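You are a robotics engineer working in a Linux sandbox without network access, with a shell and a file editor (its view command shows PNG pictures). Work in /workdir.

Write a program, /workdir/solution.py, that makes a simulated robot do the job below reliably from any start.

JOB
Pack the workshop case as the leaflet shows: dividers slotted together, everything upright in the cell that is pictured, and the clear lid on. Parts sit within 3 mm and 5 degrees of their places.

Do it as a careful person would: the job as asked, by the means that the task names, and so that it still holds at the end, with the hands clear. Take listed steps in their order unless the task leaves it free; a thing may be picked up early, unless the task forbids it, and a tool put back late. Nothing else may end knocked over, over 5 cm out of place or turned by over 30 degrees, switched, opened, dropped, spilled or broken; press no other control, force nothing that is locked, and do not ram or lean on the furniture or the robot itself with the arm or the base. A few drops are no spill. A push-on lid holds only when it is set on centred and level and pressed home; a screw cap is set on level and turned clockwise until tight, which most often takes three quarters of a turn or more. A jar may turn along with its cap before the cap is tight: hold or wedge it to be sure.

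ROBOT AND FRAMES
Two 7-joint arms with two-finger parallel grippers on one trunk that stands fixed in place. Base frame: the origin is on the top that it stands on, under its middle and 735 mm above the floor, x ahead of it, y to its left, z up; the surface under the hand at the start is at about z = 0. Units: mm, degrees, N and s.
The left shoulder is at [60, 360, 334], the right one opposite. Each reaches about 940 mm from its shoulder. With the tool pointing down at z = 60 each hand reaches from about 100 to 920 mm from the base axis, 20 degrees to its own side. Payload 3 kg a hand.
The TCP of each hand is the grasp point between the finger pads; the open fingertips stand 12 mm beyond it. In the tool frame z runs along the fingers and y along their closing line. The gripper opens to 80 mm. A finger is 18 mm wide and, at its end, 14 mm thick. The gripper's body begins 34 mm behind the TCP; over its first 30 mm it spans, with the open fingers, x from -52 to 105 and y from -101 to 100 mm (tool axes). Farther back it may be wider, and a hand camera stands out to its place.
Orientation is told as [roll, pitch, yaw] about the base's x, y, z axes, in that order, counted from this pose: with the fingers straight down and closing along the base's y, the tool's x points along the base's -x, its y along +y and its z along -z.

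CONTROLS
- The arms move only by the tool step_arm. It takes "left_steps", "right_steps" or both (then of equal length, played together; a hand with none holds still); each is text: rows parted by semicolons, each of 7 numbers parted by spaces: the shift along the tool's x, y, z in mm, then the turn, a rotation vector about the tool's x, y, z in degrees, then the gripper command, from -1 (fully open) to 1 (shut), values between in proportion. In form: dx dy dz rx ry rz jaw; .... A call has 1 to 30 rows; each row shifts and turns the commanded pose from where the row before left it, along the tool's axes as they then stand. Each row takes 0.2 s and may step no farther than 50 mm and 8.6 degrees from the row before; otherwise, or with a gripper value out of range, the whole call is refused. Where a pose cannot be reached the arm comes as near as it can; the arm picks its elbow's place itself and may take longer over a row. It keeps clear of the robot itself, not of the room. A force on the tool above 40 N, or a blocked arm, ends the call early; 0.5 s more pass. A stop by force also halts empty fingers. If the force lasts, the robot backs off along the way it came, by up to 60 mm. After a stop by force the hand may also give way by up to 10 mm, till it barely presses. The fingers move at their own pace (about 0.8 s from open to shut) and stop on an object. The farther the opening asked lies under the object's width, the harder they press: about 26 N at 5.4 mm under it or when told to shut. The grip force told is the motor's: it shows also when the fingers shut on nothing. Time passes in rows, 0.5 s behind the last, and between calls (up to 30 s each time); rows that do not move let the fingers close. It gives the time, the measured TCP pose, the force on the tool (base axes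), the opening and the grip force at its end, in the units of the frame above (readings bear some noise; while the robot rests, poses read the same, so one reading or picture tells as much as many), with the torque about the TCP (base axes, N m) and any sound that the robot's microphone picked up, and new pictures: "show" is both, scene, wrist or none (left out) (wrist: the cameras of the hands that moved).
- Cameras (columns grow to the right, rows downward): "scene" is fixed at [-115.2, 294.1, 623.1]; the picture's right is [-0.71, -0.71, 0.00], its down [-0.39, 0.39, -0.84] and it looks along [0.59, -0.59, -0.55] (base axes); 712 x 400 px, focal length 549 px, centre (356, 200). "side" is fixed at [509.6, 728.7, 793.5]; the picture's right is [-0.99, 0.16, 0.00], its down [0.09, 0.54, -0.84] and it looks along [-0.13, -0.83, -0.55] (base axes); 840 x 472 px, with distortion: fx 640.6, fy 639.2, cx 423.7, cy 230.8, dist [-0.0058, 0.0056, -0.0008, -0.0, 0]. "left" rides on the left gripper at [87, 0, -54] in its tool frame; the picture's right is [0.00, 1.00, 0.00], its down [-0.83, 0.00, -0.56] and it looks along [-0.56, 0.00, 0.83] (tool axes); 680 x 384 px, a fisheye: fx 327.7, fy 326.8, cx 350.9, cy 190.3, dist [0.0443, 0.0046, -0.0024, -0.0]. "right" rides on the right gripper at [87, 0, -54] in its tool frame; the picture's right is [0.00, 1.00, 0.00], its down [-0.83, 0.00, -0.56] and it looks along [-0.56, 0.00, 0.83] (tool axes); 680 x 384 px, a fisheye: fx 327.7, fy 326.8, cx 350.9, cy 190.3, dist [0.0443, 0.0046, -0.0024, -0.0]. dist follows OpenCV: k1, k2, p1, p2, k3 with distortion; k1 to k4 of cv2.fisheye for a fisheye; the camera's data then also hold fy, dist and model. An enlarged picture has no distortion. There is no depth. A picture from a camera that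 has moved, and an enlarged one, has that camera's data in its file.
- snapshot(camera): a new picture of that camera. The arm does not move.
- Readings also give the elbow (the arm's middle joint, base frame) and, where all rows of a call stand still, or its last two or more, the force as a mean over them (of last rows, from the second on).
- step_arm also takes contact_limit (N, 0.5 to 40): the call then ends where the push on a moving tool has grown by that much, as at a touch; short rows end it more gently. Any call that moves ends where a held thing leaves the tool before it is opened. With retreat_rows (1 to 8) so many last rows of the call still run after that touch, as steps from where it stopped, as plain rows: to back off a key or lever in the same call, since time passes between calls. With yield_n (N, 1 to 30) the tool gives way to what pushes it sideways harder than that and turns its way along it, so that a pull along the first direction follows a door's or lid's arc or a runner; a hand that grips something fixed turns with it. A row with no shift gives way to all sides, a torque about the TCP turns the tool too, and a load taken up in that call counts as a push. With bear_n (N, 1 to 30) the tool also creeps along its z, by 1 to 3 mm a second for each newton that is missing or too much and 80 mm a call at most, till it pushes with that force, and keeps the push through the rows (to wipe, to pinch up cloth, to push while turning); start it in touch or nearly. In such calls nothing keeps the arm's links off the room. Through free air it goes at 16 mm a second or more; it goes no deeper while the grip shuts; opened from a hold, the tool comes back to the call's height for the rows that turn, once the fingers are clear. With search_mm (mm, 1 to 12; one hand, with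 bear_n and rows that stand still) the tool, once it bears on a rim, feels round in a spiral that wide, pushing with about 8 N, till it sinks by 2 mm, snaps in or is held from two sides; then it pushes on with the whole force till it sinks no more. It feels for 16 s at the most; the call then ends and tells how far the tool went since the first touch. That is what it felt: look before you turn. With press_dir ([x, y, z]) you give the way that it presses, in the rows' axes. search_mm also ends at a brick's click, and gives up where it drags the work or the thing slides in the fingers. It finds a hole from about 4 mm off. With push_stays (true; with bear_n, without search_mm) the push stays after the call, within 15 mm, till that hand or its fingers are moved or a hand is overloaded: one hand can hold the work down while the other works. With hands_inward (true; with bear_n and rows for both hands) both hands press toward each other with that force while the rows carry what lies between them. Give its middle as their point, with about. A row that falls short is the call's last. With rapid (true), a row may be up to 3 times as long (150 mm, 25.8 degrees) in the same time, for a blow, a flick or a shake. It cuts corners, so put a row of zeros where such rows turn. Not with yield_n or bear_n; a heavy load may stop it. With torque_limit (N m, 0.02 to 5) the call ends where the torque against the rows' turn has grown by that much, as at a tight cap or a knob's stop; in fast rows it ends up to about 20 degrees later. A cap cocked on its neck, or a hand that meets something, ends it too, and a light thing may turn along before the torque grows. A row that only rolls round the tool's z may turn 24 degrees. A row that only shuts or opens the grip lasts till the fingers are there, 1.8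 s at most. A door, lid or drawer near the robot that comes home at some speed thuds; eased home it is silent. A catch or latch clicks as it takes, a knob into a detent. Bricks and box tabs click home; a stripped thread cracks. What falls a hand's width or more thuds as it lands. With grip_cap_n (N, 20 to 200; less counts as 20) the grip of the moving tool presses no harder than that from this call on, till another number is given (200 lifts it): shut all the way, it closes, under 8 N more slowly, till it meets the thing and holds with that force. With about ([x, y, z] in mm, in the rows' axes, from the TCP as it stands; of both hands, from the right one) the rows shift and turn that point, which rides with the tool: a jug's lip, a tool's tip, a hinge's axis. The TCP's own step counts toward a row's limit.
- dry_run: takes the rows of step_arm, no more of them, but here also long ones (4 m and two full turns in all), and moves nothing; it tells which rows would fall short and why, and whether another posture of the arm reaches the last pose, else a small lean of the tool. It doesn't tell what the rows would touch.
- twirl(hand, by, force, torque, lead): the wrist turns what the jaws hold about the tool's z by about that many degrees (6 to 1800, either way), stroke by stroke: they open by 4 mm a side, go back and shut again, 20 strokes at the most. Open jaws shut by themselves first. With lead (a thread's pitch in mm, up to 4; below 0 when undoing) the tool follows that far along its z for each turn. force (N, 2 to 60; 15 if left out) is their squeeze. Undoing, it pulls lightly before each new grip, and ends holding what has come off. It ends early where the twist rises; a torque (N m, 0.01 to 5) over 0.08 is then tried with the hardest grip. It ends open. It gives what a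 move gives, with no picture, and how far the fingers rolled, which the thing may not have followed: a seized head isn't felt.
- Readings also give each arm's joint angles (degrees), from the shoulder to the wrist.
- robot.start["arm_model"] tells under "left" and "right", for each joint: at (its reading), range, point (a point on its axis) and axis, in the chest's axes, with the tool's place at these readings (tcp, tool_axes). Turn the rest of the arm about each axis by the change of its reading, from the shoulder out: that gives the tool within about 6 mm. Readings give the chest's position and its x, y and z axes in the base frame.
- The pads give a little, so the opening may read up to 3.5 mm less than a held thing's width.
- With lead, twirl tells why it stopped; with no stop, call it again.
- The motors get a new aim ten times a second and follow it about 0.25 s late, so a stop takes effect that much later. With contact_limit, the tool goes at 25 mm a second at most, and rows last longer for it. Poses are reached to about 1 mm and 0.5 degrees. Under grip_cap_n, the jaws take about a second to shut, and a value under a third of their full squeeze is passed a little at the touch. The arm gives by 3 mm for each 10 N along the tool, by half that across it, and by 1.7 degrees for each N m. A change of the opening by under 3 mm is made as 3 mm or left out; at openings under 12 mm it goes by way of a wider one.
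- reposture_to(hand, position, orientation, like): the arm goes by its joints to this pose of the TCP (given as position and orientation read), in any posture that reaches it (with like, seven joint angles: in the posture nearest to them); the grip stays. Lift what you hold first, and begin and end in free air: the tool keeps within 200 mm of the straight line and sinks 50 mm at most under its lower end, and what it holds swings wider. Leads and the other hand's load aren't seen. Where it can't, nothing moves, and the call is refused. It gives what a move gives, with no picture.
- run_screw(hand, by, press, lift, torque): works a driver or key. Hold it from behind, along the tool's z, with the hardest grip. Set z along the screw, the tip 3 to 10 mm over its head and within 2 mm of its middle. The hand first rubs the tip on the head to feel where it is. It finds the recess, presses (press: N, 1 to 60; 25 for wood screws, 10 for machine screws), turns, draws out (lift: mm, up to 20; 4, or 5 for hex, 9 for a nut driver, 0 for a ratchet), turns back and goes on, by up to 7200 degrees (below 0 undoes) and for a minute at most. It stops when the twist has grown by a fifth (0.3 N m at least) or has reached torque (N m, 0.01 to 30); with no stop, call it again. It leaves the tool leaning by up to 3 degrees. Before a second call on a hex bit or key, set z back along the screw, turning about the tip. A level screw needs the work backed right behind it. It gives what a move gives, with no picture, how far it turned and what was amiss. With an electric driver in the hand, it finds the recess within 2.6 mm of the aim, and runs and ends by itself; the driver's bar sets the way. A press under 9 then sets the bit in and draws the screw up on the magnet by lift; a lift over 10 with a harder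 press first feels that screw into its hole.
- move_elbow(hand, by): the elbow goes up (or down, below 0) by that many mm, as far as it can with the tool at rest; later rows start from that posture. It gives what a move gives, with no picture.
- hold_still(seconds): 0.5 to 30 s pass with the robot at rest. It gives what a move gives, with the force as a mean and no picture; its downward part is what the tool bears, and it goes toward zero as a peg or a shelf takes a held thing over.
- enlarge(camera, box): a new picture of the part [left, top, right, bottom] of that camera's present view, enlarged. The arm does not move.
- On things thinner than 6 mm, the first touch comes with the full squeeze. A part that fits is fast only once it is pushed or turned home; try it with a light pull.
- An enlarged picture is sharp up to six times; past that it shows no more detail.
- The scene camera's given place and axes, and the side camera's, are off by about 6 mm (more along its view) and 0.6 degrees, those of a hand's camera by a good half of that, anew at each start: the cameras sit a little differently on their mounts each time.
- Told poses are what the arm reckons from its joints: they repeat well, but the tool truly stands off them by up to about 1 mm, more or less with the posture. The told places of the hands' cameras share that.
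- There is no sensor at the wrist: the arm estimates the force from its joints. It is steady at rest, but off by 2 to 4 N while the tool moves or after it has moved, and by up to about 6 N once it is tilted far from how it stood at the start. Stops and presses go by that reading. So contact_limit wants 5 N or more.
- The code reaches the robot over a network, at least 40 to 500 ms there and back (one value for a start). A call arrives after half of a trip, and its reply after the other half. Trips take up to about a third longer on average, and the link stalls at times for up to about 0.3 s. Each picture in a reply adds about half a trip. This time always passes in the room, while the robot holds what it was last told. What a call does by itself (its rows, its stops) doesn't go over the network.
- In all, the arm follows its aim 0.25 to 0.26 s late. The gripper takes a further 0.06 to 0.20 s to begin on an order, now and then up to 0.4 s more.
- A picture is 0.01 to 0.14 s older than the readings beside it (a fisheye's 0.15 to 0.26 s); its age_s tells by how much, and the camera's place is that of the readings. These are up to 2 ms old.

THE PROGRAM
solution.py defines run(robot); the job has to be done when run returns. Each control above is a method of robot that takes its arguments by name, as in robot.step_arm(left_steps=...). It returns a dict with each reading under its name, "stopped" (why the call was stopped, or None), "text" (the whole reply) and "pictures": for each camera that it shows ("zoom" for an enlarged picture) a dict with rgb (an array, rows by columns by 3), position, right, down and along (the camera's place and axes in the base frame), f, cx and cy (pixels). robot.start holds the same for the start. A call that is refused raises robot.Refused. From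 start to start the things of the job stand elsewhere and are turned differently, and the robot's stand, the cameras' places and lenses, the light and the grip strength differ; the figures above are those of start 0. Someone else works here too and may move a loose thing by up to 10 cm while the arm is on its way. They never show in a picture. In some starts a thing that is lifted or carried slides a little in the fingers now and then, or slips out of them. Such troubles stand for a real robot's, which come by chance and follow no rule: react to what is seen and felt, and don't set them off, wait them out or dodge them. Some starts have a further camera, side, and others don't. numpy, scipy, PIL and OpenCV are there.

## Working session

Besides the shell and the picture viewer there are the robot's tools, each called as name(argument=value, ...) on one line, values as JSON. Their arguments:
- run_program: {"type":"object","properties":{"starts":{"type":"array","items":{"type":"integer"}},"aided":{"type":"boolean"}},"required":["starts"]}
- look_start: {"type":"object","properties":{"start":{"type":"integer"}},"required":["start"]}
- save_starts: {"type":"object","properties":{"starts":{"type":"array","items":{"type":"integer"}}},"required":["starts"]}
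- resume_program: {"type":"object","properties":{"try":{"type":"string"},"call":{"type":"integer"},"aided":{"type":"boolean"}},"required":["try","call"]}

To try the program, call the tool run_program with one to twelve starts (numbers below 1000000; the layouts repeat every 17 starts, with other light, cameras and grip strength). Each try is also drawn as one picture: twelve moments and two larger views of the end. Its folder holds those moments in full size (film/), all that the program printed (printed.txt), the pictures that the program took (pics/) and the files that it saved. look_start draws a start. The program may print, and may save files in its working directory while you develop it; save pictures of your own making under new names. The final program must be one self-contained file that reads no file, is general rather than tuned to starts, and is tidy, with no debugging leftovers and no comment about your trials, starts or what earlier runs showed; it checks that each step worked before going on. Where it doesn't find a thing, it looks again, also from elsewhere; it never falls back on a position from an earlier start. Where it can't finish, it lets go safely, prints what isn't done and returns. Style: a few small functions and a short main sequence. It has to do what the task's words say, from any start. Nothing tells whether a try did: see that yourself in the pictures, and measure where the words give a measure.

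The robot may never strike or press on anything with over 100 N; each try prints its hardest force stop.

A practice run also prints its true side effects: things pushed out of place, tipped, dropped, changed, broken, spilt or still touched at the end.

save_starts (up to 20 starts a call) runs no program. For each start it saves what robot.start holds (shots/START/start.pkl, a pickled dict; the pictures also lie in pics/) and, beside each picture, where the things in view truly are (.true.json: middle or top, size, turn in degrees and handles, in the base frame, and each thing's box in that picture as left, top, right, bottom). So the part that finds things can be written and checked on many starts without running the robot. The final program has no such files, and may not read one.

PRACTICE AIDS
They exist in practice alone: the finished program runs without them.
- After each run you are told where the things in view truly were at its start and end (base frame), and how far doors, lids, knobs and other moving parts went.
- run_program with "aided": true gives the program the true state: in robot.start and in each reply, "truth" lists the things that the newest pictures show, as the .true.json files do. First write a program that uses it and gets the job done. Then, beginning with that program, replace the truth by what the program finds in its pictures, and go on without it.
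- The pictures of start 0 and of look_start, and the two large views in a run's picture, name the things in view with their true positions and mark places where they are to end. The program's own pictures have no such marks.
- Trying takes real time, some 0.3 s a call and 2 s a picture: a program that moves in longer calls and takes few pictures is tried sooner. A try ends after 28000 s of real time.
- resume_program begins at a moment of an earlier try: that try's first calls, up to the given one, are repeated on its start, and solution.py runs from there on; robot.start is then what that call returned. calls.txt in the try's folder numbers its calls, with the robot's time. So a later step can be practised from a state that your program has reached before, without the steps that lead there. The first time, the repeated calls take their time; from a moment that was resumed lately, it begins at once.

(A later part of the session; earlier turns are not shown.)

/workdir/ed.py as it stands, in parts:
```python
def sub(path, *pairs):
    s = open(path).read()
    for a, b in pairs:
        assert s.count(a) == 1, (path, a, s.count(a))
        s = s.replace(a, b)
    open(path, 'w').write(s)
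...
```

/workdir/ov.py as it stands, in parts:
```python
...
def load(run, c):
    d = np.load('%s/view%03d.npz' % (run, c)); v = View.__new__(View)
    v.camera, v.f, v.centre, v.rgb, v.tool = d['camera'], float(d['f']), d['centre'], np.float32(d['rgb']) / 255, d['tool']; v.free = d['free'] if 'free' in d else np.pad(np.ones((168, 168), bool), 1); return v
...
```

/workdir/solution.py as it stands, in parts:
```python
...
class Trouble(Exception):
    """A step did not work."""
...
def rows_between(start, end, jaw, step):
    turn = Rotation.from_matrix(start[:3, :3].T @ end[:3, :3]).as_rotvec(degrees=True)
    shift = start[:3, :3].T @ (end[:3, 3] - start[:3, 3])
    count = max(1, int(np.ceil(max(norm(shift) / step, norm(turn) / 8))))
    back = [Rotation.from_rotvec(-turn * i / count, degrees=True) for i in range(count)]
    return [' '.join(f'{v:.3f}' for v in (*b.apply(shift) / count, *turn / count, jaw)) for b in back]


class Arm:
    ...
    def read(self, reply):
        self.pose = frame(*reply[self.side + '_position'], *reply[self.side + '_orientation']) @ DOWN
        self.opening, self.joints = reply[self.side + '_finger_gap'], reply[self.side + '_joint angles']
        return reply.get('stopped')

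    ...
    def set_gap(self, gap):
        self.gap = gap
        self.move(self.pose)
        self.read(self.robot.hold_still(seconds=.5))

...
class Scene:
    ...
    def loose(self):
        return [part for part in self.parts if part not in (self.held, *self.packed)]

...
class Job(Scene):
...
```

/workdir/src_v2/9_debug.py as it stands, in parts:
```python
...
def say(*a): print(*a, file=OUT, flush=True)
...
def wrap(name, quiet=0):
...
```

```bash
cd /workdir && cat src/9_debug.py; cat mk.sh; cat drops.py; cat h7.py; cat v/exp_drop.py; cat ed.py
```

```text
# DEBUG
import pickle, time, traceback
np.set_printoptions(precision=2, suppress=True, linewidth=220)
LOG = []; CALLS = []; TRUTH = {}; OUT = open('log.txt', 'w'); N = [0]; NOW = [0]; JOB = []
def say(*a): print(*a, file=OUT, flush=True)
def note(*a): say('   note', *[round(x, 1) if isinstance(x, float) else x for x in a])
TN = {'case': 'workshop case', 'lid': 'clear lid'}
def tr(thing, pose):
    w = TN.get(thing.name, thing.name).split()
    c = [t for t in TRUTH.get('t', []) if w[0] in t['name'] and w[-1] in t['name']]
    if not c: return ''
    t = min(c, key=lambda t: norm(np.array(t['centre'][:2]) - pose[:2, 3]))
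    return 'TRUE %s top %s yaw %s tilt %s' % (t['centre'][:2], t['foot_top_z'][1], t['yaw'], t['tilt'])
class Proxy:
    def __init__(s, r): s.r = r; s.start = r.start; s.Refused = r.Refused
    def __getattr__(s, n):
        def f(**k):
            r = getattr(s.r, n)(**k); N[0] += 1; CALLS.append((n, k, {a: b for a, b in r.items() if a != 'pictures'})); NOW[0] = r.get('t', NOW[0])
            if r.get('truth') and r.get('pictures'):
                t = r['truth']; TRUTH['t'] = t['things'] if isinstance(t, dict) else t
            if n == 'reposture_to' or (r.get('right_elbow') and r['right_elbow'][1] < -525 and n == 'step_arm'): say('   !elbow call', N[0], n, r['right_elbow'], r['right_joint angles'])
            if r.get('stopped'): say('   !stop call', N[0], r['stopped'][:230])
            for line in r.get('text', '').split('\n'):
                if any(w in line for w in ('sound', 'heard', 'microphone', 'click', 'thud', 'out of reach', 'short by', 'leant', 'struck', 'lean on')): say('   !text call', N[0], line[:190])
            return r
        return f
_fit = fit
def fit(view, thing, pose, slack, window=3):
    p, s = _fit(view, thing, pose, slack, window); views = [view]
    LOG.append(dict(call=views[0].call, calls=[v.call for v in views], name=thing.name, camera=views[0].camera, start=pose, pose=p, slack=slack, support=s))
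    if not QUIET[0]: say('   fit', views[0].call, thing.name, figures(p), 'd', figures(inv(pose) @ p), 'sup %.2f' % s, 'score %.2f' % SCORE[0], tr(thing, p))
    LOG[-1].update(score=SCORE[0], true=tr(thing, p), quiet=QUIET[0]); SCORE[0] = 0
    return p, s
_search = search
def search(views, thing, *a, **k):
    p, s = _search(views, thing, *a, **k)
    SCORE[0] = max(SCORE[0], s)
    return p, s
QUIET = [0]; SCORE = [0]
_look = Arm.look
def look(s, *a, **k):
    v = _look(s, *a, **k); v.call = N[0]; v.tool = s.pose
    np.savez_compressed('view%03d.npz' % N[0], rgb=np.uint8(v.rgb * 255 + .5), camera=v.camera, f=v.f, centre=v.centre, tool=s.pose, free=v.free)
    return v
Arm.look = look
def wrap(name, quiet=0):
    old = getattr(Job, name)
    def new(s, *a, **k):
        d = []
        for x in a:
            if isinstance(x, Thing): d.append(x.name)
            if isinstance(x, Arm): d.append('%s %s gap %.1f' % (x.side, x.load and x.load.name, x.opening))
            if isinstance(x, Plan):
                g = x.grip; d.append('%s yaw %.0f lean %.0f off %s twist %s gap %s' % (x.arm.side, x.arm.heading(a[0].pose @ g), figures(g @ DOWN)[4], g[:3, 3], x.twist, x.gap))
        if name == 'put_in': d.append('yaw %.0f drop %.1f' % (a[0].heading(s.case.pose @ a[0].load.place @ a[1] @ inv(a[0].grip)), a[2]))
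        if name != 'advance': say('%s [call %d t %.0f]' % (name, N[0], NOW[0]), *d)
        QUIET[0] += quiet
        try: r = old(s, *a, **k)
        except Trouble as t:
            if name in ('advance', 'survey'): say('   TROUBLE call', N[0], t)
            raise
        finally: QUIET[0] -= quiet
        if name == 'survey': say('    ', '; '.join('%s %s' % (p.name[:8], figures(p.pose)[[0, 1, 5]].round(1)) for p in [s.leaflet, s.case] + s.parts if p not in s.packed))
        return r
    setattr(Job, name, new)
for n_ in ('calibrate', 'pick', 'put_in', 'set_down', 'make_way', 'advance', 'draw_case'): wrap(n_)
wrap('survey', 1)
_run = run
def run(robot):
    t0 = time.time()
    try: _run(Proxy(robot))
    except Exception: say(traceback.format_exc()); print('EXC', traceback.format_exc()[-200:])
    finally: pickle.dump(LOG, open('log.pkl', 'wb')); pickle.dump(CALLS, open('calls.pkl', 'wb')); say('END t', NOW[0], 'calls', N[0], 'real %.0f' % (time.time() - t0))
#!/bin/bash
cd /workdir
if [ "$1" = final ]; then cat src/[1-5]_*.py | grep -v "^ *note(" > solution.py; else cat src/[1-5]_*.py src/9_debug.py > solution.py; fi
python3 -m py_compile solution.py; wc -l solution.py
"""drop dataset helpers"""
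import sys, pickle, glob, time
exec(''.join(open(f'src/{n}.py').read() for n in ('1_things', '2_vision', '3_arm', '4_plan', '5_job')))
note = lambda *a: None
np.set_printoptions(precision=1, suppress=True, linewidth=200)
def load(run, c):
    d = np.load('%s/view%03d.npz' % (run, c)); v = View.__new__(View)
    v.camera, v.f, v.centre, v.rgb, v.tool, v.free = d['camera'], float(d['f']), d['centre'], np.float32(d['rgb']) / 255, d['tool'], d['free']; return v
def samples(pat):
    for run in sorted(glob.glob('runs/' + pat)):
        try: D = pickle.load(open(run + '/drops.pkl', 'rb'))
        except Exception: continue
        for d in D: d['run'] = run; yield d
def bright(v): return np.uint8((v.rgb / max(v.rgb.mean() * 2.2, .3)).clip(0, 1) ** .8 * 255).copy()
def sheet(ims, n, out, size=260):
    ims = [cv2.resize(i, (size, size), interpolation=cv2.INTER_AREA) for i in ims]
    while len(ims) % n: ims.append(ims[0] * 0)
    cv2.imwrite(out, np.vstack([np.hstack(ims[i:i + n]) for i in range(0, len(ims), n)])[..., ::-1])
if __name__ == '__main__':
    ims = []
    for k, d in enumerate(samples(sys.argv[1])):
        t = d['truth']; print(k, d['run'][5:], d['name'], t['centre'], t['yaw'], t['tilt'], t['foot_top_z'], 'lost', d['lost'][:3, 3])
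        im = bright(load(d['run'], d['near'][int(sys.argv[2])])); cv2.putText(im, str(k), (5, 50), 0, 2, (255, 255, 0), 4); ims.append(im)
    sheet(ims, 6, 'v/a.png')
"""plans for the drop samples"""
from drops import *
from h3 import first_wood
import os
tr = lambda *a: ''
class R: Refused = KeyError
def job_of(d):
    R.start = pickle.load(open('shots/0/start.pkl', 'rb')); j = Job(R)
    L = pickle.load(open(d['run'] + '/log.pkl', 'rb')); names = [p.name for p in j.parts]
    k = [x['name'] for x in L].index('long divider')
    for p, e in zip(j.parts, L[k:k + 14]): assert p.name == e['name']; p.pose = e['pose']
    j.case.pose, j.leaflet.pose = d['case'], d['leaflet']
    j.take_stock(load(d['run'], d['wide'][1])); j.wood = first_wood(d['run'])
    for i, (p, pose) in enumerate(zip(j.parts, d['poses'])):
        if i < d['index']: p.pose = j.case.pose @ p.place; j.packed.append(p)
        elif pose is not None: p.pose = pose
    return j
def desc(plan, pose):
    t = pose @ plan.grip
    return '%s head %.0f world roll/lean %s rel lean %.0f at %s' % (plan.arm.side, plan.arm.heading(t), figures(t @ DOWN)[3:5].round(), figures(plan.grip @ DOWN)[4], plan.grip[:3, 3].round())
if __name__ == '__main__':
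    F = 'v/hunted%s.pkl' % sys.argv[1][:3]; H = pickle.load(open(F, 'rb')) if os.path.exists(F) else {}; prev = None
    for k, d in enumerate(samples(sys.argv[1])):
        if d['truth']['centre'][2] > 200: continue
        j = job_of(d); part = j.parts[d['index']]
        if prev != d['run']: old = []
        prev = d['run']
        if k not in H:
            la = j.lookalikes; j.lookalikes = lambda p: la(p) + (old if p.thin or p is j.lid else [])
            j.hunt_for(part, [load(d['run'], c) for c in d['near']]); H[k] = part.pose; pickle.dump(H, open(F, 'wb'))
        part.pose = H[k]; b = part.box(part.pose); old = old + [(b[0], np.add(b[1], 4))]
        t0 = time.time(); print(k, part.name, d['truth']['centre'], 'slant %.0f' % slant(part.pose), end=': ')
        if plan := part.thin and slant(part.pose) <= 50 and j.plan(part): print('direct', desc(plan, part.pose), end='')
        elif plans := part.thin and j.plan_handover(part): print('handover', desc(plans[0], part.pose @ part.flat.shift), '->', plans[1].grip[:3, 3].round(), figures(plans[1].grip @ DOWN)[4].round(), end='')
        elif m := j.plan_rescue(part): print('move %.0f' % slant(m[0].shift), desc(m[1], m[0].pose), 'to', figures(m[2])[[0, 1, 5]].round(), end='')
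        else: print('NONE', end='')
        print(' %.1fs' % (time.time() - t0), flush=True)

RND = np.random.default_rng()
def drop_travel(arm, goal, obstacles, lo=0., hi=1.):
    """travel, but let go on the way"""
    got = []
    old = arm.go; arm.go = lambda *p: got.extend(p)
    arm.travel(goal, obstacles); arm.go = old
    poses = arm.pose, *got
    rows = [row for a, b in zip(poses, poses[1:]) for row in rows_between(a, b, 1, 45)]
    k = int(RND.uniform(lo, hi) * len(rows)); jaw = 1 - (arm.load.width + 14) / 40
    rows = rows[:k] + [' '.join(r.split()[:6] + ['%.3f' % jaw]) for r in rows[k:k + 3]]
    say('DROP', arm.load.name, k, len(poses))
    for f in range(0, len(rows), 30): arm.read(arm.robot.step_arm(**{arm.side + '_steps': ';'.join(rows[f:f + 30])}))
    arm.set_gap(arm.load.width + 14); arm.set_gap(0)
def look_round(job, point):
    arm, views = job.right, []
    for dx, dy in ((0, -140), (-70, 0), (0, 140), (70, 0)):
        pose = frame(point[0] + dx, point[1] + dy, 250, lean=30 + dx / 5) @ DOWN
        pose = pose @ frame(*-arm.eye[:3, 3])
        arm.travel(arm.nearest_clear(pose, job.obstacles()), job.obstacles())
        views.append(arm.look(np.array([(point[0] + x, point[1] + y, 40) for x, y in product((-R[0], R[0]), repeat=2)])))
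    return views
R = [60]
def run(robot):
    robot = Proxy(robot); data = []
    job = Job(robot); job.survey()
    try:
        for i, part in enumerate(job.parts):
            if i < FIRST: job.pack(part); continue
            if i >= LAST: break
            while not job.holder: job.advance(part)
            arm = job.holder; turn, drop = plan_release(arm, job.case.pose @ part.place, job.obstacles())
            place = part.place @ turn; entry = max(part.size[2] - place[2, 3], drop)
            drop_travel(arm, raised(job.case.pose @ place, entry + 30) @ inv(arm.grip), job.obstacles(), .25, .95)
            lost = arm.pose @ arm.grip; job.withdraw(); job.surveys = 1
            wide = job.overview([-540, -370, -200])
            w = TN.get(part.name, part.name).split()
            truth = {}
            for c in CALLS[-9:]:
                if c[0] == 'enlarge':
                    t = c[2]['truth']
                    for x in (t['things'] if isinstance(t, dict) else t): truth[x['name'], tuple(x['centre'])] = x
            known = [p.pose[:2, 3] for p in job.parts if p is not part and p.name == part.name and p.pose is not None] + [np.array(d['truth']['centre'][:2]) for d in data if d['name'] == part.name]
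            t = [x for x in truth.values() if w[0] in x['name'] and w[-1] in x['name'] and all(norm(k - x['centre'][:2]) > 3 for k in known)][0]
            R[0] = 50 if part.small else 100 if i else 130
            part.pose = None
            near = look_round(job, t['centre'])
            say('LANDED', t)
            data.append(dict(name=part.name, index=i, truth=t, lost=lost, wide=[v.call for v in wide], near=[v.call for v in near], poses=[p.pose for p in job.parts], case=job.case.pose, leaflet=job.leaflet.pose, packed=len(job.packed)))
            pickle.dump(data, open('drops.pkl', 'wb'))
    except Exception: say(traceback.format_exc()); print('EXC', traceback.format_exc()[-300:])
    pickle.dump(LOG, open('log.pkl', 'wb')); pickle.dump(CALLS, open('calls.pkl', 'wb'))
def sub(path, *pairs):
    s = open(path).read()
    for a, b in pairs:
        assert s.count(a) == 1, (path, a, s.count(a))
        s = s.replace(a, b)
    open(path, 'w').write(s)
def cut(path, start, end, new):
    s = open(path).read(); assert s.count(start) == 1, (start, s.count(start))
    a = s.index(start); b = s.index(end, a)
    open(path, 'w').write(s[:a] + new + s[b:])
```

```bash
cd /workdir && grep -n "^tr\b\|^tr =" drops.py h7.py h3.py; sed -i 's/^note = lambda \*a: None$/note = lambda *a: None\ntr = lambda *a: ""/' drops.py && head -6 drops.py && (OMP_NUM_THREADS=1 timeout 550 python3 h7.py '029*' > v/h7a.txt 2>&1 & OMP_NUM_THREADS=1 timeout 550 python3 h7.py '030*' > v/h7b.txt 2>&1; wait); cat v/h7a.txt v/h7b.txt
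```

```text
h7.py:5:tr = lambda *a: ''
"""drop dataset helpers"""
import sys, pickle, glob, time
exec(''.join(open(f'src/{n}.py').read() for n in ('1_things', '2_vision', '3_arm', '4_plan', '5_job')))
note = lambda *a: None
tr = lambda *a: ""
np.set_printoptions(precision=1, suppress=True, linewidth=200)
0 long divider [350.0, -301.0, 44.0] slant 90: handover left head -223 world roll/lean [ 0. 16.] rel lean 16 at [32.  0. 17.] -> [-28.   0.  -1.] 40.0 0.2s
1 short divider [391.0, -231.0, 10.0] slant 90: NONE 0.4s
2 short divider [321.0, -378.0, 32.0] slant 90: move 90 right head 2 world roll/lean [ 0. 15.] rel lean 32 at [-24.   0.  18.] to [ 317. -379.   90.] 1.2s
3 short divider [272.0, -434.0, 49.0] slant 23: direct right head -2 world roll/lean [ 1. 47.] rel lean 24 at [-28.   0.  -1.] 0.1s
4 short divider [309.0, -235.0, 10.0] slant 90: NONE 0.4s
6 short divider [428.0, -444.0, 43.0] slant 90: move 90 right head 2 world roll/lean [ 0. 36.] rel lean 36 at [-8.  0. 18.] to [ 317. -330.   90.] 28.2s
7 short divider [399.0, -179.0, 10.0] slant 90: move 90 left head -179 world roll/lean [0. 8.] rel lean 8 at [24.  0. 16.] to [ 376. -188.   -0.] 0.9s
8 short divider [280.0, -454.0, 44.0] slant 90: move 90 right head 5 world roll/lean [ 0. 36.] rel lean 36 at [-32.   0.  18.] to [ 280. -404.   90.] 8.6s
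9 short divider [329.0, -313.0, 44.0] slant 90: move 90 right head -25 world roll/lean [ 0. 44.] rel lean 44 at [-24.   0.  18.] to [ 317. -331.   90.] 2.2s
10 short divider [381.0, -242.0, 21.0] slant 0: NONE 0.1s
11 short divider [366.0, -331.0, 47.0] slant 90: handover left head -176 world roll/lean [ 0. 12.] rel lean 12 at [36.  0. 17.] -> [-24.   0.  -2.] 20.0 0.1s
12 long divider [307.0, -358.0, 43.0] slant 8: direct left head -267 world roll/lean [2. 8.] rel lean 16 at [28.  0. -2.] 0.0s
13 short divider [403.0, -226.0, 10.0] slant 90: move 90 left head -181 world roll/lean [0. 8.] rel lean 8 at [16.  0. 16.] to [ 402. -199.   -0.] 2.4s
14 short divider [323.0, -154.0, 22.0] slant 0: direct right head -0 world roll/lean [ 0. 24.] rel lean 24 at [-28.   0.  -1.] 0.1s
15 short divider [423.0, -184.0, 10.0] slant 90: handover left head -178 world roll/lean [ 0. 16.] rel lean 16 at [36.  0. 17.] -> [-24.   0.  -2.] 20.0 0.1s
0 timer [268.0, -454.0, 51.0] slant 142: NONE 0.3s
1 red roll [314.0, -442.0, 71.0] slant 0: move 0 right head -13 world roll/lean [ 0. 16.] rel lean 16 at [0. 0. 0.] to [ 317. -535.  -91.] 5.3s
2 magnet tub [273.0, -391.0, 56.0] slant 56: NONE 2.9s
3 green roll [263.0, -573.0, 19.0] slant 0: move 0 right head -118 world roll/lean [ 0. 16.] rel lean 16 at [0. 0. 0.] to [ 269. -571.   89.] 0.2s
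4 lid [369.0, -372.0, 69.0] slant 39: move 0 left head -271 world roll/lean [43. 24.] rel lean 32 at [ 0.  0. -3.] to [ 437. -367.  -91.] 0.3s
5 pink cube [384.0, -378.0, 55.0] slant 41: move 0 right head 1 world roll/lean [4. 3.] rel lean 44 at [0. 0. 1.] to [ 317. -379.  -91.] 0.4s
6 yellow cube [324.0, -343.0, 61.0] slant 49: NONE 1.2s
7 green cube [262.0, -561.0, 33.0] slant 87: move 90 right head -6 world roll/lean [-3. 16.] rel lean 16 at [  0.   0. -14.] to [ 257. -559.  179.] 2.4s
8 pink cube [329.0, -286.0, 49.0] slant 42: move 0 right head -91 world roll/lean [-5. -9.] rel lean 32 at [0. 0. 1.] to [ 317. -307.  -89.] 0.3s
9 timer [272.0, -410.0, 58.0] slant 46: move 15 right head 1 world roll/lean [29. 15.] rel lean 40 at [ 0.  0. -8.] to [ 288. -420. -178.] 0.8s
11 magnet tub [216.0, -109.0, 31.0] slant 0: move 0 left head 12 world roll/lean [-0. 16.] rel lean 16 at [  0.   0. -11.] to [ 216. -120.  -88.] 0.2s
12 green roll [291.0, -567.0, 19.0] slant 0: move 0 right head -31 world roll/lean [ 0. 16.] rel lean 16 at [0. 0. 0.] to [ 288. -564.  -88.] 0.2s
```

```bash
cd /workdir && python3 - <<'E'
from ed import *
sub('src/9_debug.py',
("for n_ in ('calibrate', 'pick', 'put_in', 'set_down', 'make_way', 'advance', 'draw_case'): wrap(n_)",
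 "for n_ in ('calibrate', 'pick', 'put_in', 'set_down', 'make_way', 'advance', 'draw_case', 'track_down', 'rescue', 'hand_over'): wrap(n_)"),
("            if isinstance(x, Plan):\n", "            if isinstance(x, Plan) and name == 'pick':\n"),
("for p in [s.leaflet, s.case] + s.parts if p not in s.packed))", "for p in [s.leaflet, s.case] + s.parts if p not in s.packed and not p.astray), 'ASTRAY', [p.name for p in s.loose() if p.astray])"))
E
cat > v/torture.py <<'E'

# TORTURE
RND = np.random.default_rng()
def drop_travel(arm, goal, obstacles, lo=0., hi=1.):
    got = []
    old = arm.go; arm.go = lambda *p: got.extend(p)
    _travel(arm, goal, obstacles); arm.go = old
    poses = arm.pose, *got
    rows = [row for a, b in zip(poses, poses[1:]) for row in rows_between(a, b, 1, 45)]
    k = int(RND.uniform(lo, hi) * len(rows)); jaw = 1 - (arm.load.width + 14) / 40
    rows = rows[:k] + [' '.join(r.split()[:6] + ['%.3f' % jaw]) for r in rows[k:k + 3]]
    say('DROP', arm.load.name, k, len(rows), len(poses))
    for f in range(0, len(rows), 30): arm.read(arm.robot.step_arm(**{arm.side + '_steps': ';'.join(rows[f:f + 30])}))
    arm.set_gap(arm.load.width + 14); arm.set_gap(0)
    raise Trouble('dropped on purpose')
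_travel = Arm.travel; ARMED = [None]; DONE = set()
def travel(arm, goal, obstacles, **k):
    if ARMED[0] is not None and arm.load is ARMED[0]:
        ARMED[0] = None
        drop_travel(arm, goal, obstacles, *SPAN)
    return _travel(arm, goal, obstacles, **k)
Arm.travel = travel
_put = Job.put_in
def put_in(s, arm, *a):
    i = s.parts.index(arm.load)
    if i not in DONE:
        DONE.add(i)
        if RND.random() < DROPS.get(i, 0): ARMED[0] = arm.load
    return _put(s, arm, *a)
Job.put_in = put_in
_pack = Job.pack
def pack(s, part):
    if s.parts.index(part) >= LAST: return False
    ok = _pack(s, part); say('PACKED' if ok else 'GAVE UP', part.name)
    return ok
Job.pack = pack
E
cat > tort.sh <<'E'
#!/bin/bash
# usage: tort.sh 'DROPS dict' LAST [lo hi]
cd /workdir
cat src/[1-5]_*.py src/9_debug.py v/torture.py > solution.py
echo "DROPS = $1; LAST = $2; SPAN = (${3:-.15}, ${4:-.95})" >> solution.py
python3 -m py_compile solution.py; wc -l solution.py
E
chmod +x tort.sh; ./tort.sh '{0:1,1:1,2:1,3:1}' 4; cat lg.sh tb.sh; cat ov.py | head -30
```

```text
1433 solution.py
#!/bin/bash
# lg.sh run [from-pattern]: short log
sed -n "/${2:-^pick}/,\$p" runs/$1*/log.txt | grep -v "^  File\|^    \|!stop.*changed by as much" | sed -E 's/ +/ /g; s/\[ /[/g; s/ d \[[^]]*\]//' | cut -c1-190
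#!/bin/bash
# tb.sh run before after [max]: log round the troubles
grep -v "!stop.*changed by as much" runs/$1/log.txt | grep -m ${4:-3} -B ${2:-4} -A ${3:-1} "TROUBLE\|Traceback" | sed -E 's/ +/ /g; s/\[ /[/g' | cut -c1-200
"""ov.py run out call... : views with fitted outlines"""
import sys, pickle, numpy as np, cv2, glob
exec(open('src/1_things.py').read() + open('src/2_vision.py').read())
run = glob.glob('runs/%s*' % sys.argv[1])[0]; log = pickle.load(open(run + '/log.pkl', 'rb'))
things = {t.name: t for t in [make_case()] + make_parts()}
def load(run, c):
    d = np.load('%s/view%03d.npz' % (run, c)); v = View.__new__(View)
    v.camera, v.f, v.centre, v.rgb, v.tool = d['camera'], float(d['f']), d['centre'], np.float32(d['rgb']) / 255, d['tool']; v.free = d['free'] if 'free' in d else np.pad(np.ones((168, 168), bool), 1); return v
ims = []
for c in map(int, sys.argv[3:]):
    v = load(run, c); im = np.uint8((v.rgb / max(v.rgb.mean() * 2.2, .3)).clip(0, 1) ** .8 * 255).copy()
    for r in log:
        if r['call'] == c:
            for p in v.project(apply(r['pose'], things[r['name']].edges[:, :3]))[0]:
                if v.shows(p): cv2.circle(im, (int(p[0] + .5), int(p[1] + .5)), 1, (255, 0, 0) if r['name'] == 'case' else (0, 255, 0), -1)
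    cv2.putText(im, str(c), (5, 20), 0, .7, (255, 255, 0), 2); ims.append(im)
n = 1 if len(ims) == 1 else 2 if len(ims) < 5 else 3 if len(ims) < 10 else 4
while len(ims) % n: ims.append(ims[0] * 0)
im = np.vstack([np.hstack(ims[i:i + n]) for i in range(0, len(ims), n)])
if n > 2: im = cv2.resize(im, None, fx=2.1 / n, fy=2.1 / n, interpolation=cv2.INTER_AREA)
cv2.imwrite(sys.argv[2], im[..., ::-1])
```

run_program(starts=[0,6,7,2], aided=true)

```text
start 0: the program ran to its end; ended at 863 s after 418 calls; force stops 0; side effects: none; picture: runs/032_start0/film.png
truly, at the start (base frame, mm): workshop case middle [307.0, -370.0, 25.0], turned -90.0 degrees; long divider middle [402.0, -205.0, 22.0], turned 0.0 degrees; short divider middle [457.0, -155.0, 22.0], turned 0.0 degrees; short divider middle [457.0, -105.0, 22.0], turned 0.0 degrees; short divider middle [322.0, -155.0, 22.0], turned 0.0 degrees; pink note cube middle [492.0, -550.0, 31.0], turned -90.0 degrees; yellow note cube middle [327.0, -632.0, 31.0], turned -90.0 degrees; green note cube middle [242.0, -550.0, 31.0], turned -90.0 degrees; blue note cube middle [492.0, -632.0, 31.0], turned -90.0 degrees; pin tub middle [409.0, -632.0, 31.0], turned -90.0 degrees; timer middle [327.0, -550.0, 28.0], turned -90.0 degrees; magnet tub middle [232.0, -102.0, 31.0], turned -90.0 degrees; red sticker roll middle [409.0, -550.0, 19.0], turned -90.0 degrees; green sticker roll middle [242.0, -632.0, 19.0], turned -90.0 degrees; clear lid middle [467.0, -370.0, 37.0], turned -90.0 degrees; blue ink cartridge middle [487.0, 15.0, 60.0], turned -90.0 degrees
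truly, at the end (base frame, mm): workshop case middle [308.0, -372.0, 25.0], turned -91.0 degrees; long divider middle [308.0, -372.0, 28.0], turned -91.0 degrees; short divider middle [308.0, -373.0, 28.0], turned 179.0 degrees; short divider middle [307.0, -428.0, 28.0], turned -1.0 degrees; short divider middle [309.0, -316.0, 28.0], turned -1.0 degrees; pink note cube middle [492.0, -550.0, 31.0], turned -90.0 degrees; yellow note cube middle [327.0, -632.0, 31.0], turned -90.0 degrees; green note cube middle [242.0, -550.0, 31.0], turned -90.0 degrees; blue note cube middle [492.0, -632.0, 31.0], turned -90.0 degrees; pin tub middle [409.0, -632.0, 31.0], turned -90.0 degrees; timer middle [327.0, -550.0, 28.0], turned -90.0 degrees; magnet tub middle [232.0, -102.0, 31.0], turned -90.0 degrees; red sticker roll middle [409.0, -550.0, 19.0], turned -90.0 degrees; green sticker roll middle [242.0, -632.0, 19.0], turned -90.0 degrees; clear lid middle [467.0, -370.0, 37.0], turned -90.0 degrees; red barrel middle [487.0, 265.0, 55.0], turned -90.0 degrees
dropped on purpose
dropped on purpose
dropped on purpose
dropped on purpose
Not packed: pink cube, yellow cube, green cube, blue cube, pin tub, timer, red roll, magnet tub, green roll, lid

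start 6: the program ran to its end; ended at 1288 s after 751 calls; force stops 0; side effects: none; picture: runs/032_start6/film.png
truly, at the start (base frame, mm): workshop case middle [307.0, -370.0, 25.0], turned -90.0 degrees; long divider middle [402.0, -205.0, 22.0], turned 0.0 degrees; short divider middle [457.0, -155.0, 22.0], turned 0.0 degrees; short divider middle [457.0, -105.0, 22.0], turned 0.0 degrees; short divider middle [322.0, -155.0, 22.0], turned 0.0 degrees; pink note cube middle [492.0, -550.0, 31.0], turned -90.0 degrees; yellow note cube middle [327.0, -632.0, 31.0], turned -90.0 degrees; green note cube middle [242.0, -550.0, 31.0], turned -90.0 degrees; blue note cube middle [492.0, -632.0, 31.0], turned -90.0 degrees; pin tub middle [409.0, -632.0, 31.0], turned -90.0 degrees; timer middle [327.0, -550.0, 28.0], turned -90.0 degrees; magnet tub middle [232.0, -102.0, 31.0], turned -90.0 degrees; red sticker roll middle [409.0, -550.0, 19.0], turned -90.0 degrees; green sticker roll middle [242.0, -632.0, 19.0], turned -90.0 degrees; clear lid middle [467.0, -370.0, 37.0], turned -90.0 degrees; blue ink cartridge middle [487.0, 15.0, 60.0], turned -90.0 degrees
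truly, at the end (base frame, mm): workshop case middle [331.0, -369.0, 25.0], turned -93.0 degrees; long divider middle [330.0, -369.0, 28.0], turned -93.0 degrees; short divider middle [457.0, -155.0, 22.0], turned 0.0 degrees; short divider middle [457.0, -105.0, 22.0], turned 0.0 degrees; short divider middle [305.0, -322.0, 28.0], turned 87.0 degrees; pink note cube middle [492.0, -550.0, 31.0], turned -90.0 degrees; yellow note cube middle [327.0, -632.0, 31.0], turned -90.0 degrees; green note cube middle [242.0, -550.0, 31.0], turned -90.0 degrees; blue note cube middle [492.0, -632.0, 31.0], turned -90.0 degrees; pin tub middle [409.0, -632.0, 31.0], turned -90.0 degrees; timer middle [327.0, -550.0, 28.0], turned -90.0 degrees; magnet tub middle [232.0, -102.0, 31.0], turned -90.0 degrees; red sticker roll middle [409.0, -550.0, 19.0], turned -90.0 degrees; green sticker roll middle [242.0, -632.0, 19.0], turned -90.0 degrees; clear lid middle [467.0, -370.0, 37.0], turned -90.0 degrees; red barrel middle [487.0, 265.0, 55.0], turned -90.0 degrees
dropped on purpose
dropped on purpose
the left arm did not get where it should: out of reach
the short divider does not go in
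the short divider does not go in
the short divider does not go in
the short divider does not go in
the case has been moved
the short divider does not go in
the short divider does not go in
the short divider does not go in
Not packed: short divider, short divider, short divider, pink cube, yellow cube, green cube, blue cube, pin tub, timer, red roll, magnet tub, green roll, lid

start 7: the program ran to its end; ended at 772 s after 421 calls; force stops 0; side effects: none; picture: runs/032_start7/film.png
truly, at the start (base frame, mm): workshop case middle [307.0, -370.0, 25.0], turned -90.0 degrees; long divider middle [402.0, -205.0, 22.0], turned 0.0 degrees; short divider middle [457.0, -155.0, 22.0], turned 0.0 degrees; short divider middle [457.0, -105.0, 22.0], turned 0.0 degrees; short divider middle [322.0, -155.0, 22.0], turned 0.0 degrees; pink note cube middle [492.0, -550.0, 31.0], turned -90.0 degrees; yellow note cube middle [327.0, -632.0, 31.0], turned -90.0 degrees; green note cube middle [242.0, -550.0, 31.0], turned -90.0 degrees; blue note cube middle [492.0, -632.0, 31.0], turned -90.0 degrees; pin tub middle [409.0, -632.0, 31.0], turned -90.0 degrees; timer middle [327.0, -550.0, 28.0], turned -90.0 degrees; magnet tub middle [232.0, -102.0, 31.0], turned -90.0 degrees; red sticker roll middle [409.0, -550.0, 19.0], turned -90.0 degrees; green sticker roll middle [242.0, -632.0, 19.0], turned -90.0 degrees; clear lid middle [467.0, -370.0, 37.0], turned -90.0 degrees; blue ink cartridge middle [487.0, 15.0, 60.0], turned -90.0 degrees
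truly, at the end (base frame, mm): workshop case middle [305.0, -372.0, 25.0], turned -90.0 degrees; long divider middle [305.0, -372.0, 28.0], turned -90.0 degrees; short divider middle [305.0, -316.0, 28.0], turned 0.0 degrees; short divider middle [305.0, -429.0, 28.0], turned 0.0 degrees; short divider middle [306.0, -372.0, 28.0], turned 0.0 degrees; pink note cube middle [492.0, -550.0, 31.0], turned -90.0 degrees; yellow note cube middle [327.0, -632.0, 31.0], turned -90.0 degrees; green note cube middle [242.0, -550.0, 31.0], turned -90.0 degrees; blue note cube middle [492.0, -632.0, 31.0], turned -90.0 degrees; pin tub middle [409.0, -632.0, 31.0], turned -90.0 degrees; timer middle [327.0, -550.0, 28.0], turned -90.0 degrees; magnet tub middle [232.0, -102.0, 31.0], turned -90.0 degrees; red sticker roll middle [409.0, -550.0, 19.0], turned -90.0 degrees; green sticker roll middle [242.0, -632.0, 19.0], turned -90.0 degrees; clear lid middle [467.0, -370.0, 37.0], turned -90.0 degrees; red barrel middle [487.0, 265.0, 55.0], turned -90.0 degrees
dropped on purpose
the left arm did not get where it should: out of reach
dropped on purpose
the left arm did not get where it should: out of reach
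dropped on purpose
dropped on purpose
Not packed: pink cube, yellow cube, green cube, blue cube, pin tub, timer, red roll, magnet tub, green roll, lid

start 2: the program ran to its end; ended at 725 s after 344 calls; force stops 0; side effects: none; picture: runs/032_start2/film.png
truly, at the start (base frame, mm): workshop case middle [287.0, -369.0, 25.0], turned -89.0 degrees; long divider middle [379.0, -203.0, 22.0], turned 1.0 degrees; short divider middle [433.0, -152.0, 22.0], turned 1.0 degrees; short divider middle [432.0, -102.0, 22.0], turned 1.0 degrees; short divider middle [298.0, -154.0, 22.0], turned 1.0 degrees; pink note cube middle [475.0, -546.0, 31.0], turned -89.0 degrees; yellow note cube middle [312.0, -631.0, 31.0], turned -89.0 degrees; green note cube middle [225.0, -550.0, 31.0], turned -89.0 degrees; blue note cube middle [477.0, -628.0, 31.0], turned -89.0 degrees; pin tub middle [394.0, -629.0, 31.0], turned -89.0 degrees; timer middle [310.0, -549.0, 28.0], turned -89.0 degrees; magnet tub middle [207.0, -103.0, 31.0], turned -89.0 degrees; red sticker roll middle [392.0, -547.0, 19.0], turned -89.0 degrees; green sticker roll middle [227.0, -632.0, 19.0], turned -89.0 degrees; clear lid middle [447.0, -366.0, 37.0], turned -89.0 degrees; blue ink cartridge middle [487.0, 15.0, 60.0], turned -90.0 degrees
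truly, at the end (base frame, mm): workshop case middle [287.0, -369.0, 25.0], turned -89.0 degrees; long divider middle [367.0, -219.0, 15.0], turned 0.0 degrees; short divider middle [433.0, -152.0, 22.0], turned 1.0 degrees; short divider middle [432.0, -102.0, 22.0], turned 1.0 degrees; short divider middle [298.0, -154.0, 22.0], turned 1.0 degrees; pink note cube middle [475.0, -546.0, 31.0], turned -89.0 degrees; yellow note cube middle [312.0, -631.0, 31.0], turned -89.0 degrees; green note cube middle [225.0, -550.0, 31.0], turned -89.0 degrees; blue note cube middle [477.0, -628.0, 31.0], turned -89.0 degrees; pin tub middle [394.0, -629.0, 31.0], turned -89.0 degrees; timer middle [310.0, -549.0, 28.0], turned -89.0 degrees; magnet tub middle [207.0, -103.0, 31.0], turned -89.0 degrees; red sticker roll middle [392.0, -547.0, 19.0], turned -89.0 degrees; green sticker roll middle [227.0, -632.0, 19.0], turned -89.0 degrees; clear lid middle [447.0, -366.0, 37.0], turned -89.0 degrees; red barrel middle [487.0, 265.0, 55.0], turned -90.0 degrees
dropped on purpose
the long divider lies where it cannot be gripped
the long divider lies where it cannot be gripped
the long divider lies where it cannot be gripped
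the long divider lies where it cannot be gripped
the long divider lies where it cannot be gripped
the long divider lies where it cannot be gripped
the long divider lies where it cannot be gripped
the long divider lies where it cannot be gripped
the long divider lies where it cannot be gripped
Not packed: long divider, short divider, short divider, short divider, pink cube, yellow cube, green cube, blue cube, pin tub, timer, red roll, magnet tub, green roll, lid
```

```bash
cd /workdir; cat > lq.sh <<'E'
#!/bin/bash
# lq.sh run: log without fits
grep -v "^   fit\|!stop.*changed by as much\|^     \|note mount\|!elbow" runs/$1/log.txt | sed -E 's/ +/ /g; s/\[ /[/g' | cut -c1-${2:-170}
E
chmod +x lq.sh; ./lq.sh 032_start6 | head -90
```

```text
survey [call 2 t 2]
calibrate [call 6 t 9] right None gap 80.1
pick [call 24 t 43] long divider left yaw -180 lean 16 off [-28. 0. -1.98] twist 0 gap 15
calibrate [call 27 t 66] left None gap 80.1
put_in [call 45 t 96] left long divider gap 2.2 yaw -270 drop 0.0
DROP long divider 8 11 18
 TROUBLE call 50 dropped on purpose
survey [call 54 t 107]
track_down [call 64 t 123] long divider
 note hunt long divider [408.17 -337.71 69.71 -9.28 -0.47 136.09] 0.4 True TRUE [362.0, -293.0] top 70.0 yaw -44.0 tilt 0
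 note hunt long divider [361.65 -292.58 69.8 0. 0. 136.08] 0.6 True TRUE [362.0, -293.0] top 70.0 yaw -44.0 tilt 0
 note result [-77.35 54.5 46.03 27.58]
rescue [call 85 t 165] long divider
pick [call 85 t 165] long divider left yaw -224 lean 16 off [28. 0. -1.98] twist 0 gap 15
put_in [call 92 t 188] left long divider gap 2.2 yaw -270 drop 0.0
 note rim [-0.5 -2.9 27.47 0.12 0.03 0.22]
 note sunk 10.0
 note sunk 9.2
 note rim [0.48 -2.21 27.3 0.02 -0.33 -0.15]
 note sunk 27.4
 note result [-0.15 -0.17 -0.1 2.4 ]
PACKED long divider
pick [call 140 t 266] short divider right yaw -0 lean 24 off [-28. 0. -1.38] twist 0 gap 15
put_in [call 150 t 287] right short divider gap 2.4 yaw 1 drop 0.0
DROP short divider 6 8 9
 TROUBLE call 155 dropped on purpose
survey [call 159 t 297]
track_down [call 168 t 309] short divider
 note hunt short divider [303.85 -347. 44.91 0. 0. 10.59] 0.5 False TRUE [305.0, -347.0] top 45.0 yaw 11.0 tilt 90
 note hunt short divider [303.31 -346.83 44.51 0. 0. 10.3 ] 0.5 False TRUE [305.0, -347.0] top 45.0 yaw 11.0 tilt 90
 note result [-6.31 -15.1 9.65 2.27]
rescue [call 189 t 350] short divider
hand_over [call 189 t 350] short divider
pick [call 190 t 361] short divider right yaw 10 lean 16 off [36. 0. 17.02] twist 0 gap 40.0
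put_in [call 205 t 390] left short divider gap 2.2 yaw 1 drop 0.0
 !text call 207 left hand out of reach, approached as far as the arm can: row 5 (row 5: joint 1 at its end (1 is at the shoulder); short by 4.0 mm and 3.0 degrees)
 !text call 208 left hand out of reach, approached as far as the arm can: row 1 (row 1: joint 1 at its end (1 is at the shoulder); short by 3.0 mm and 2.0 degrees)
 !text call 209 left hand out of reach, approached as far as the arm can: row 5 (row 5: joint 1 at its end (1 is at the shoulder); short by 12.0 mm and 7.0 degrees)
 TROUBLE call 209 the left arm did not get where it should: out of reach
survey [call 211 t 400]
put_in [call 221 t 418] left short divider gap 2.2 yaw 1 drop 0.0
 note rim [-0.42 -2.25 30.41 -0.12 -0.11 -0.03]
 note sunk 14.7
 note sunk 14.7
 note rim [-0.38 -2.21 28.53 0.05 -0.21 -0.09]
 note sunk 20.6
 note sunk 20.4
 TROUBLE call 286 the short divider does not go in
survey [call 288 t 542]
put_in [call 298 t 557] left short divider gap 2.2 yaw 0 drop 0.0
 TROUBLE call 351 the short divider does not go in
survey [call 353 t 629]
put_in [call 363 t 644] left short divider gap 2.2 yaw 0 drop 0.0
 TROUBLE call 416 the short divider does not go in
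survey [call 418 t 719]
put_in [call 428 t 734] left short divider gap 2.2 yaw -0 drop 0.0
 note rim [0.19 -1.66 26.19 -0.04 0.17 0.18]
 note sunk 17.4
 note sunk 21.0
 note rim [0.7 -2.63 29.63 -0.32 0. -0.34]
 note sunk 11.9
 note sunk 25.2
 TROUBLE call 493 the short divider does not go in
survey [call 495 t 858]
put_in [call 505 t 872] left short divider gap 2.2 yaw -1 drop 0.0
 note rim [0.18 -2.06 29.69 0.1 0.14 -0.21]
 note sunk 12.4
 note sunk 25.0
 TROUBLE call 538 the case has been moved
survey [call 540 t 943]
put_in [call 550 t 958] left short divider gap 2.2 yaw -2 drop 0.0
 note rim [0.26 -2.1 30.2 -0.3 0.07 -0.05]
 note sunk 20.9
 note sunk 22.0
 note rim [-0.28 -2.11 30.94 0.37 -0.06 0.21]
 note sunk 23.1
 note sunk 23.5
 TROUBLE call 615 the short divider does not go in
survey [call 617 t 1080]
put_in [call 627 t 1095] left short divider gap 2.2 yaw -3 drop 0.0
 note rim [-0.12 -1.99 31.09 0.15 0.24 0.23]
 note sunk 22.9
 note sunk 23.4
 TROUBLE call 678 the short divider does not go in
survey [call 680 t 1185]
put_in [call 690 t 1200] left short divider gap 2.2 yaw -2 drop 0.0
 TROUBLE call 743 the short divider does not go in
GAVE UP short divider
set_down [call 745 t 1271] left short divider gap 2.2
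END t 1287.5 calls 751 real 1807
```

```bash
cd /workdir && ./lq.sh 032_start2 | head -24; echo; ./lq.sh 032_start7 | grep -v "note rim\|note sunk" | head -90
```

```text
survey [call 2 t 2]
calibrate [call 6 t 10] right None gap 80.1
pick [call 24 t 45] long divider left yaw -179 lean 16 off [-28. 0. -1.98] twist 0 gap 15
calibrate [call 25 t 66] left None gap 80.1
put_in [call 42 t 97] left long divider gap 2.4 yaw -269 drop 0.0
DROP long divider 4 7 18
 TROUBLE call 47 dropped on purpose
survey [call 51 t 109]
track_down [call 62 t 126] long divider
 note hunt long divider [366.52 -218.82 16.25 -19.97 -0.33 179.69] 0.6 False TRUE [367.0, -219.0] top 23.0 yaw 0.0 tilt 111
 note hunt long divider [366.74 -218.68 16.65 -17.83 -0.49 179.86] 0.7 False TRUE [367.0, -219.0] top 23.0 yaw 0.0 tilt 111
 note result [-135.99 82.38 88.74 32.44]
rescue [call 83 t 170] long divider
 TROUBLE call 83 the long divider lies where it cannot be gripped
survey [call 85 t 180]
track_down [call 94 t 192] long divider
 note hunt long divider [366.56 -218.87 16.15 -17.02 -0.32 179.82] 0.6 False TRUE [367.0, -219.0] top 23.0 yaw 0.0 tilt 111
 note hunt long divider [366.62 -218.57 16.81 -17.65 -0.42 179.9 ] 0.7 False TRUE [367.0, -219.0] top 23.0 yaw 0.0 tilt 111
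 note result [-136.45 81.97 88.79 32.23]
rescue [call 115 t 236] long divider
 TROUBLE call 115 the long divider lies where it cannot be gripped
survey [call 117 t 246]
track_down [call 126 t 258] long divider
 note hunt long divider [366.23 -218.95 16.36 -18.44 -0.41 179.77] 0.8 False TRUE [367.0, -219.0] top 23.0 yaw 0.0 tilt 111

survey [call 2 t 2]
calibrate [call 6 t 9] right None gap 79.9
pick [call 24 t 42] long divider left yaw -180 lean 16 off [-28. 0. -1.98] twist 0 gap 15
calibrate [call 25 t 62] left None gap 79.9
put_in [call 42 t 91] left long divider gap 2.5 yaw -270 drop 0.0
DROP long divider 11 14 17
 TROUBLE call 47 dropped on purpose
survey [call 51 t 102]
track_down [call 61 t 119] long divider
 note hunt long divider [311.05 -349.15 32.78 1. 8.08 -77.76] 0.6 False TRUE [311.0, -349.0] top 48.0 yaw -78.0 tilt 88
 note hunt long divider [310.96 -349.23 32.5 1.96 7.56 -77.78] 0.7 False TRUE [311.0, -349.0] top 48.0 yaw -78.0 tilt 88
 note result [-24.54 17.79 12.44 25.54]
rescue [call 82 t 160] long divider
hand_over [call 82 t 160] long divider
pick [call 83 t 170] long divider right yaw -78 lean 24 off [32. 0. 17.62] twist 0 gap 40.0
put_in [call 98 t 199] left long divider gap 2.4 yaw -270 drop 0.0
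 !text call 100 left hand out of reach, approached as far as the arm can: row 10 (row 10: joint 1 at its end (1 is at the shoulder); short by 19.0 mm and 6.0 degrees)
 !text call 101 left hand out of reach, approached as far as the arm can: row 1 (row 1: joint 1 at its end (1 is at the shoulder); short by 26.0 mm and 7.0 degrees)
 TROUBLE call 101 the left arm did not get where it should: out of reach
survey [call 103 t 208]
 !text call 104 left hand out of reach, approached as far as the arm can: row 3 (row 3: joint 1 at its end (1 is at the shoulder); short by 2.0 mm and 4.0 degrees)
put_in [call 114 t 224] left long divider gap 2.4 yaw -270 drop 0.0
 note result [0.18 0.05 -0.01 0.62]
PACKED long divider
pick [call 140 t 279] short divider right yaw -0 lean 24 off [-28. 0. -1.38] twist 0 gap 15
put_in [call 149 t 298] right short divider gap 2.5 yaw -0 drop 0.0
DROP short divider 3 6 10
 !text call 150 heard: thud
 TROUBLE call 154 dropped on purpose
survey [call 158 t 307]
track_down [call 167 t 319] short divider
 note hunt short divider [406.68 -222.04 11.64 0. 0. 179.43] 0.8 False TRUE [407.0, -221.0] top 11.0 yaw 0.0 tilt 90
 note hunt short divider [406.73 -222.04 11.04 0. 0. 179.14] 0.9 False TRUE [407.0, -221.0] top 11.0 yaw 0.0 tilt 90
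 note result [99.03 78.22 -0.61 34.2 ]
rescue [call 188 t 360] short divider
pick [call 188 t 360] short divider left yaw -181 lean 8 off [16. 0. 16.14] twist 0 gap 40.0
set_down [call 196 t 386] left short divider gap 26.7
track_down [call 201 t 401] short divider
 note hunt short divider [400.23 -199.79 12.02 0. 0. -0.26] 0.8 False TRUE [400.0, -199.0] top 11.0 yaw -180.0 tilt 90
 note hunt short divider [399.73 -199.46 11. 0. 0. -0.17] 0.9 False TRUE [400.0, -199.0] top 11.0 yaw -180.0 tilt 90
 note result [92.06 128.78 0.08 34.36]
rescue [call 223 t 435] short divider
hand_over [call 223 t 435] short divider
pick [call 224 t 446] short divider right yaw -0 lean 16 off [48. 0. 17.02] twist 0 gap 40.0
put_in [call 239 t 473] left short divider gap 2.4 yaw -0 drop 0.0
 !text call 241 left hand out of reach, approached as far as the arm can: row 5 (row 5: joint 1 at its end (1 is at the shoulder); short by 4.0 mm and 3.0 degrees)
 !text call 242 left hand out of reach, approached as far as the arm can: row 2 (row 2: joint 1 at its end (1 is at the shoulder); short by 4.0 mm and 3.0 degrees)
 !text call 243 left hand out of reach, approached as far as the arm can: row 1 (row 1: joint 1 at its end (1 is at the shoulder); short by 12.0 mm and 7.0 degrees)
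 TROUBLE call 243 the left arm did not get where it should: out of reach
survey [call 245 t 482]
put_in [call 255 t 497] left short divider gap 2.4 yaw -0 drop 0.0
 note result [0.07 -0.19 -0.03 1.2 ]
PACKED short divider
pick [call 281 t 545] short divider right yaw -0 lean 24 off [-28. 0. -1.38] twist 0 gap 15
put_in [call 290 t 562] right short divider gap 2.5 yaw -0 drop 0.0
DROP short divider 9 10 10
 TROUBLE call 295 dropped on purpose
survey [call 299 t 573]
track_down [call 308 t 584] short divider
 note hunt short divider [311.45 -370.66 41.55 0. 0. -0.45] 0.7 True TRUE [307.0, -370.0] top 42.0 yaw 0.0 tilt 0
 note hunt short divider [310.53 -370.66 41.22 0. 0. 179.67] 0.6 True TRUE [307.0, -370.0] top 42.0 yaw 0.0 tilt 0
 note result [3.91 0.46 -0.08 0.9 ]
PACKED short divider
pick [call 331 t 627] short divider right yaw -0 lean 24 off [-28. 0. -1.38] twist 0 gap 15
put_in [call 339 t 645] right short divider gap 2.5 yaw -0 drop 0.0
DROP short divider 9 12 14
 TROUBLE call 344 dropped on purpose
survey [call 348 t 658]
track_down [call 357 t 668] short divider
 note hunt short divider [303.73 -427.08 57.27 -6.8 13.68 -0.03] 0.5 True TRUE [305.0, -427.0] top 70.0 yaw 0.0 tilt 14
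 note hunt short divider [303.24 -427.4 57.33 -1.85 -14.21 -179.63] 0.6 True TRUE [305.0, -427.0] top 70.0 yaw 0.0 tilt 14
 note result [-2.95 -0.53 0.59 29.39]
rescue [call 378 t 708] short divider
pick [call 378 t 708] short divider right yaw -0 lean 16 off [-24. 0. -1.98] twist 0 gap 15
put_in [call 384 t 724] right short divider gap 2.5 yaw -1 drop 0.0
 note result [0.57 -0.23 0.05 1.1 ]
PACKED short divider
END t 771.8 calls 421 real 816
```

```bash
cd /workdir && cat > slips.py <<'E'
import pickle, glob, numpy as np, re
n = 0; tot = 0
for run in sorted(glob.glob('runs/0[0-2]*')) :
    try: C = pickle.load(open(run + '/calls.pkl', 'rb'))
    except Exception: continue
    if run[5:8] in ('029', '030'): continue
    tot += 1
    for i, (name, k, r) in enumerate(C):
        s = r.get('stopped') or ''
        if 'left the' in s or 'leaves' in s or 'slip' in s or 'no longer' in s:
            side = 'left' if 'left_steps' in k else 'right'
            # last closing call
            j = max(a for a in range(i) if C[a][0] == 'step_arm' and C[a][1].get(side + '_steps', '').split(';')[0].split()[-1:] not in ([], ['1.0'], ['1']))
            print(run[5:], i, side, 'gap before %.1f' % C[i - 1][2][side + '_finger_gap'], 'from', C[j + 1][2][side + '_position'], 'at', r[side + '_position'], 'dt %.1f' % (r['t'] - C[j + 1][2]['t']), s[:60])
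print(tot)
E
python3 slips.py
```

```text
027_start1 351 right gap before 44.5 from [354.0, -542.5, 95.1] at [354.0, -542.5, 95.1] dt 0.0 stopped in row 1 (right hand): the held thing left the tool;
027_start11 249 right gap before 49.5 from [342.3, -455.1, 139.4] at [342.3, -455.1, 139.4] dt 0.0 stopped in row 16 (right hand): the held thing left the tool
027_start7 210 right gap before 49.6 from [332.9, -397.4, 136.4] at [332.9, -397.4, 136.4] dt 0.0 stopped in row 9 (right hand): the held thing left the tool;
028_start1 88 left gap before 14.0 from [409.1, -361.5, 60.3] at [409.0, -361.4, 109.4] dt 1.1 stopped in row 2 (left hand): the held thing left the tool; 
028_start11 32 right gap before 2.5 from [341.9, -255.9, 139.3] at [341.9, -255.9, 139.3] dt 0.0 stopped in row 5 (right hand): the held thing left the tool;
18
```

```bash
cd /workdir && python3 ov.py 032_start6 v/a.png 173 178 183 188 2>&1 | tail -3; ls runs/032_start6/view* | sed 's/.*view//; s/.npz//' | tr '\n' ' ' | cut -c1-400
```

```text
    fid = stack.enter_context(open(os.fspath(file), "rb"))
                              ~~~~^^^^^^^^^^^^^^^^^^^^^^^
FileNotFoundError: [Errno 2] No such file or directory: 'runs/032_start6/view173.npz'
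006 009 012 015 018 021 024 031 034 037 040 058 061 064 067 070 073 076 079 082 085 099 101 104 106 122 124 127 129 140 145 162 165 168 171 174 177 180 183 186 189 215 218 221 229 231 234 236 252 254 257 259 275 277 280 282 292 295 298 306 308 311 313 323 325 328 330 340 342 345 347 357 360 363 371 373 376 378 388 390 393 395 405 407 410 412 422 425 428 436 438 441 443 453 455 458 460 476 478 481 
```

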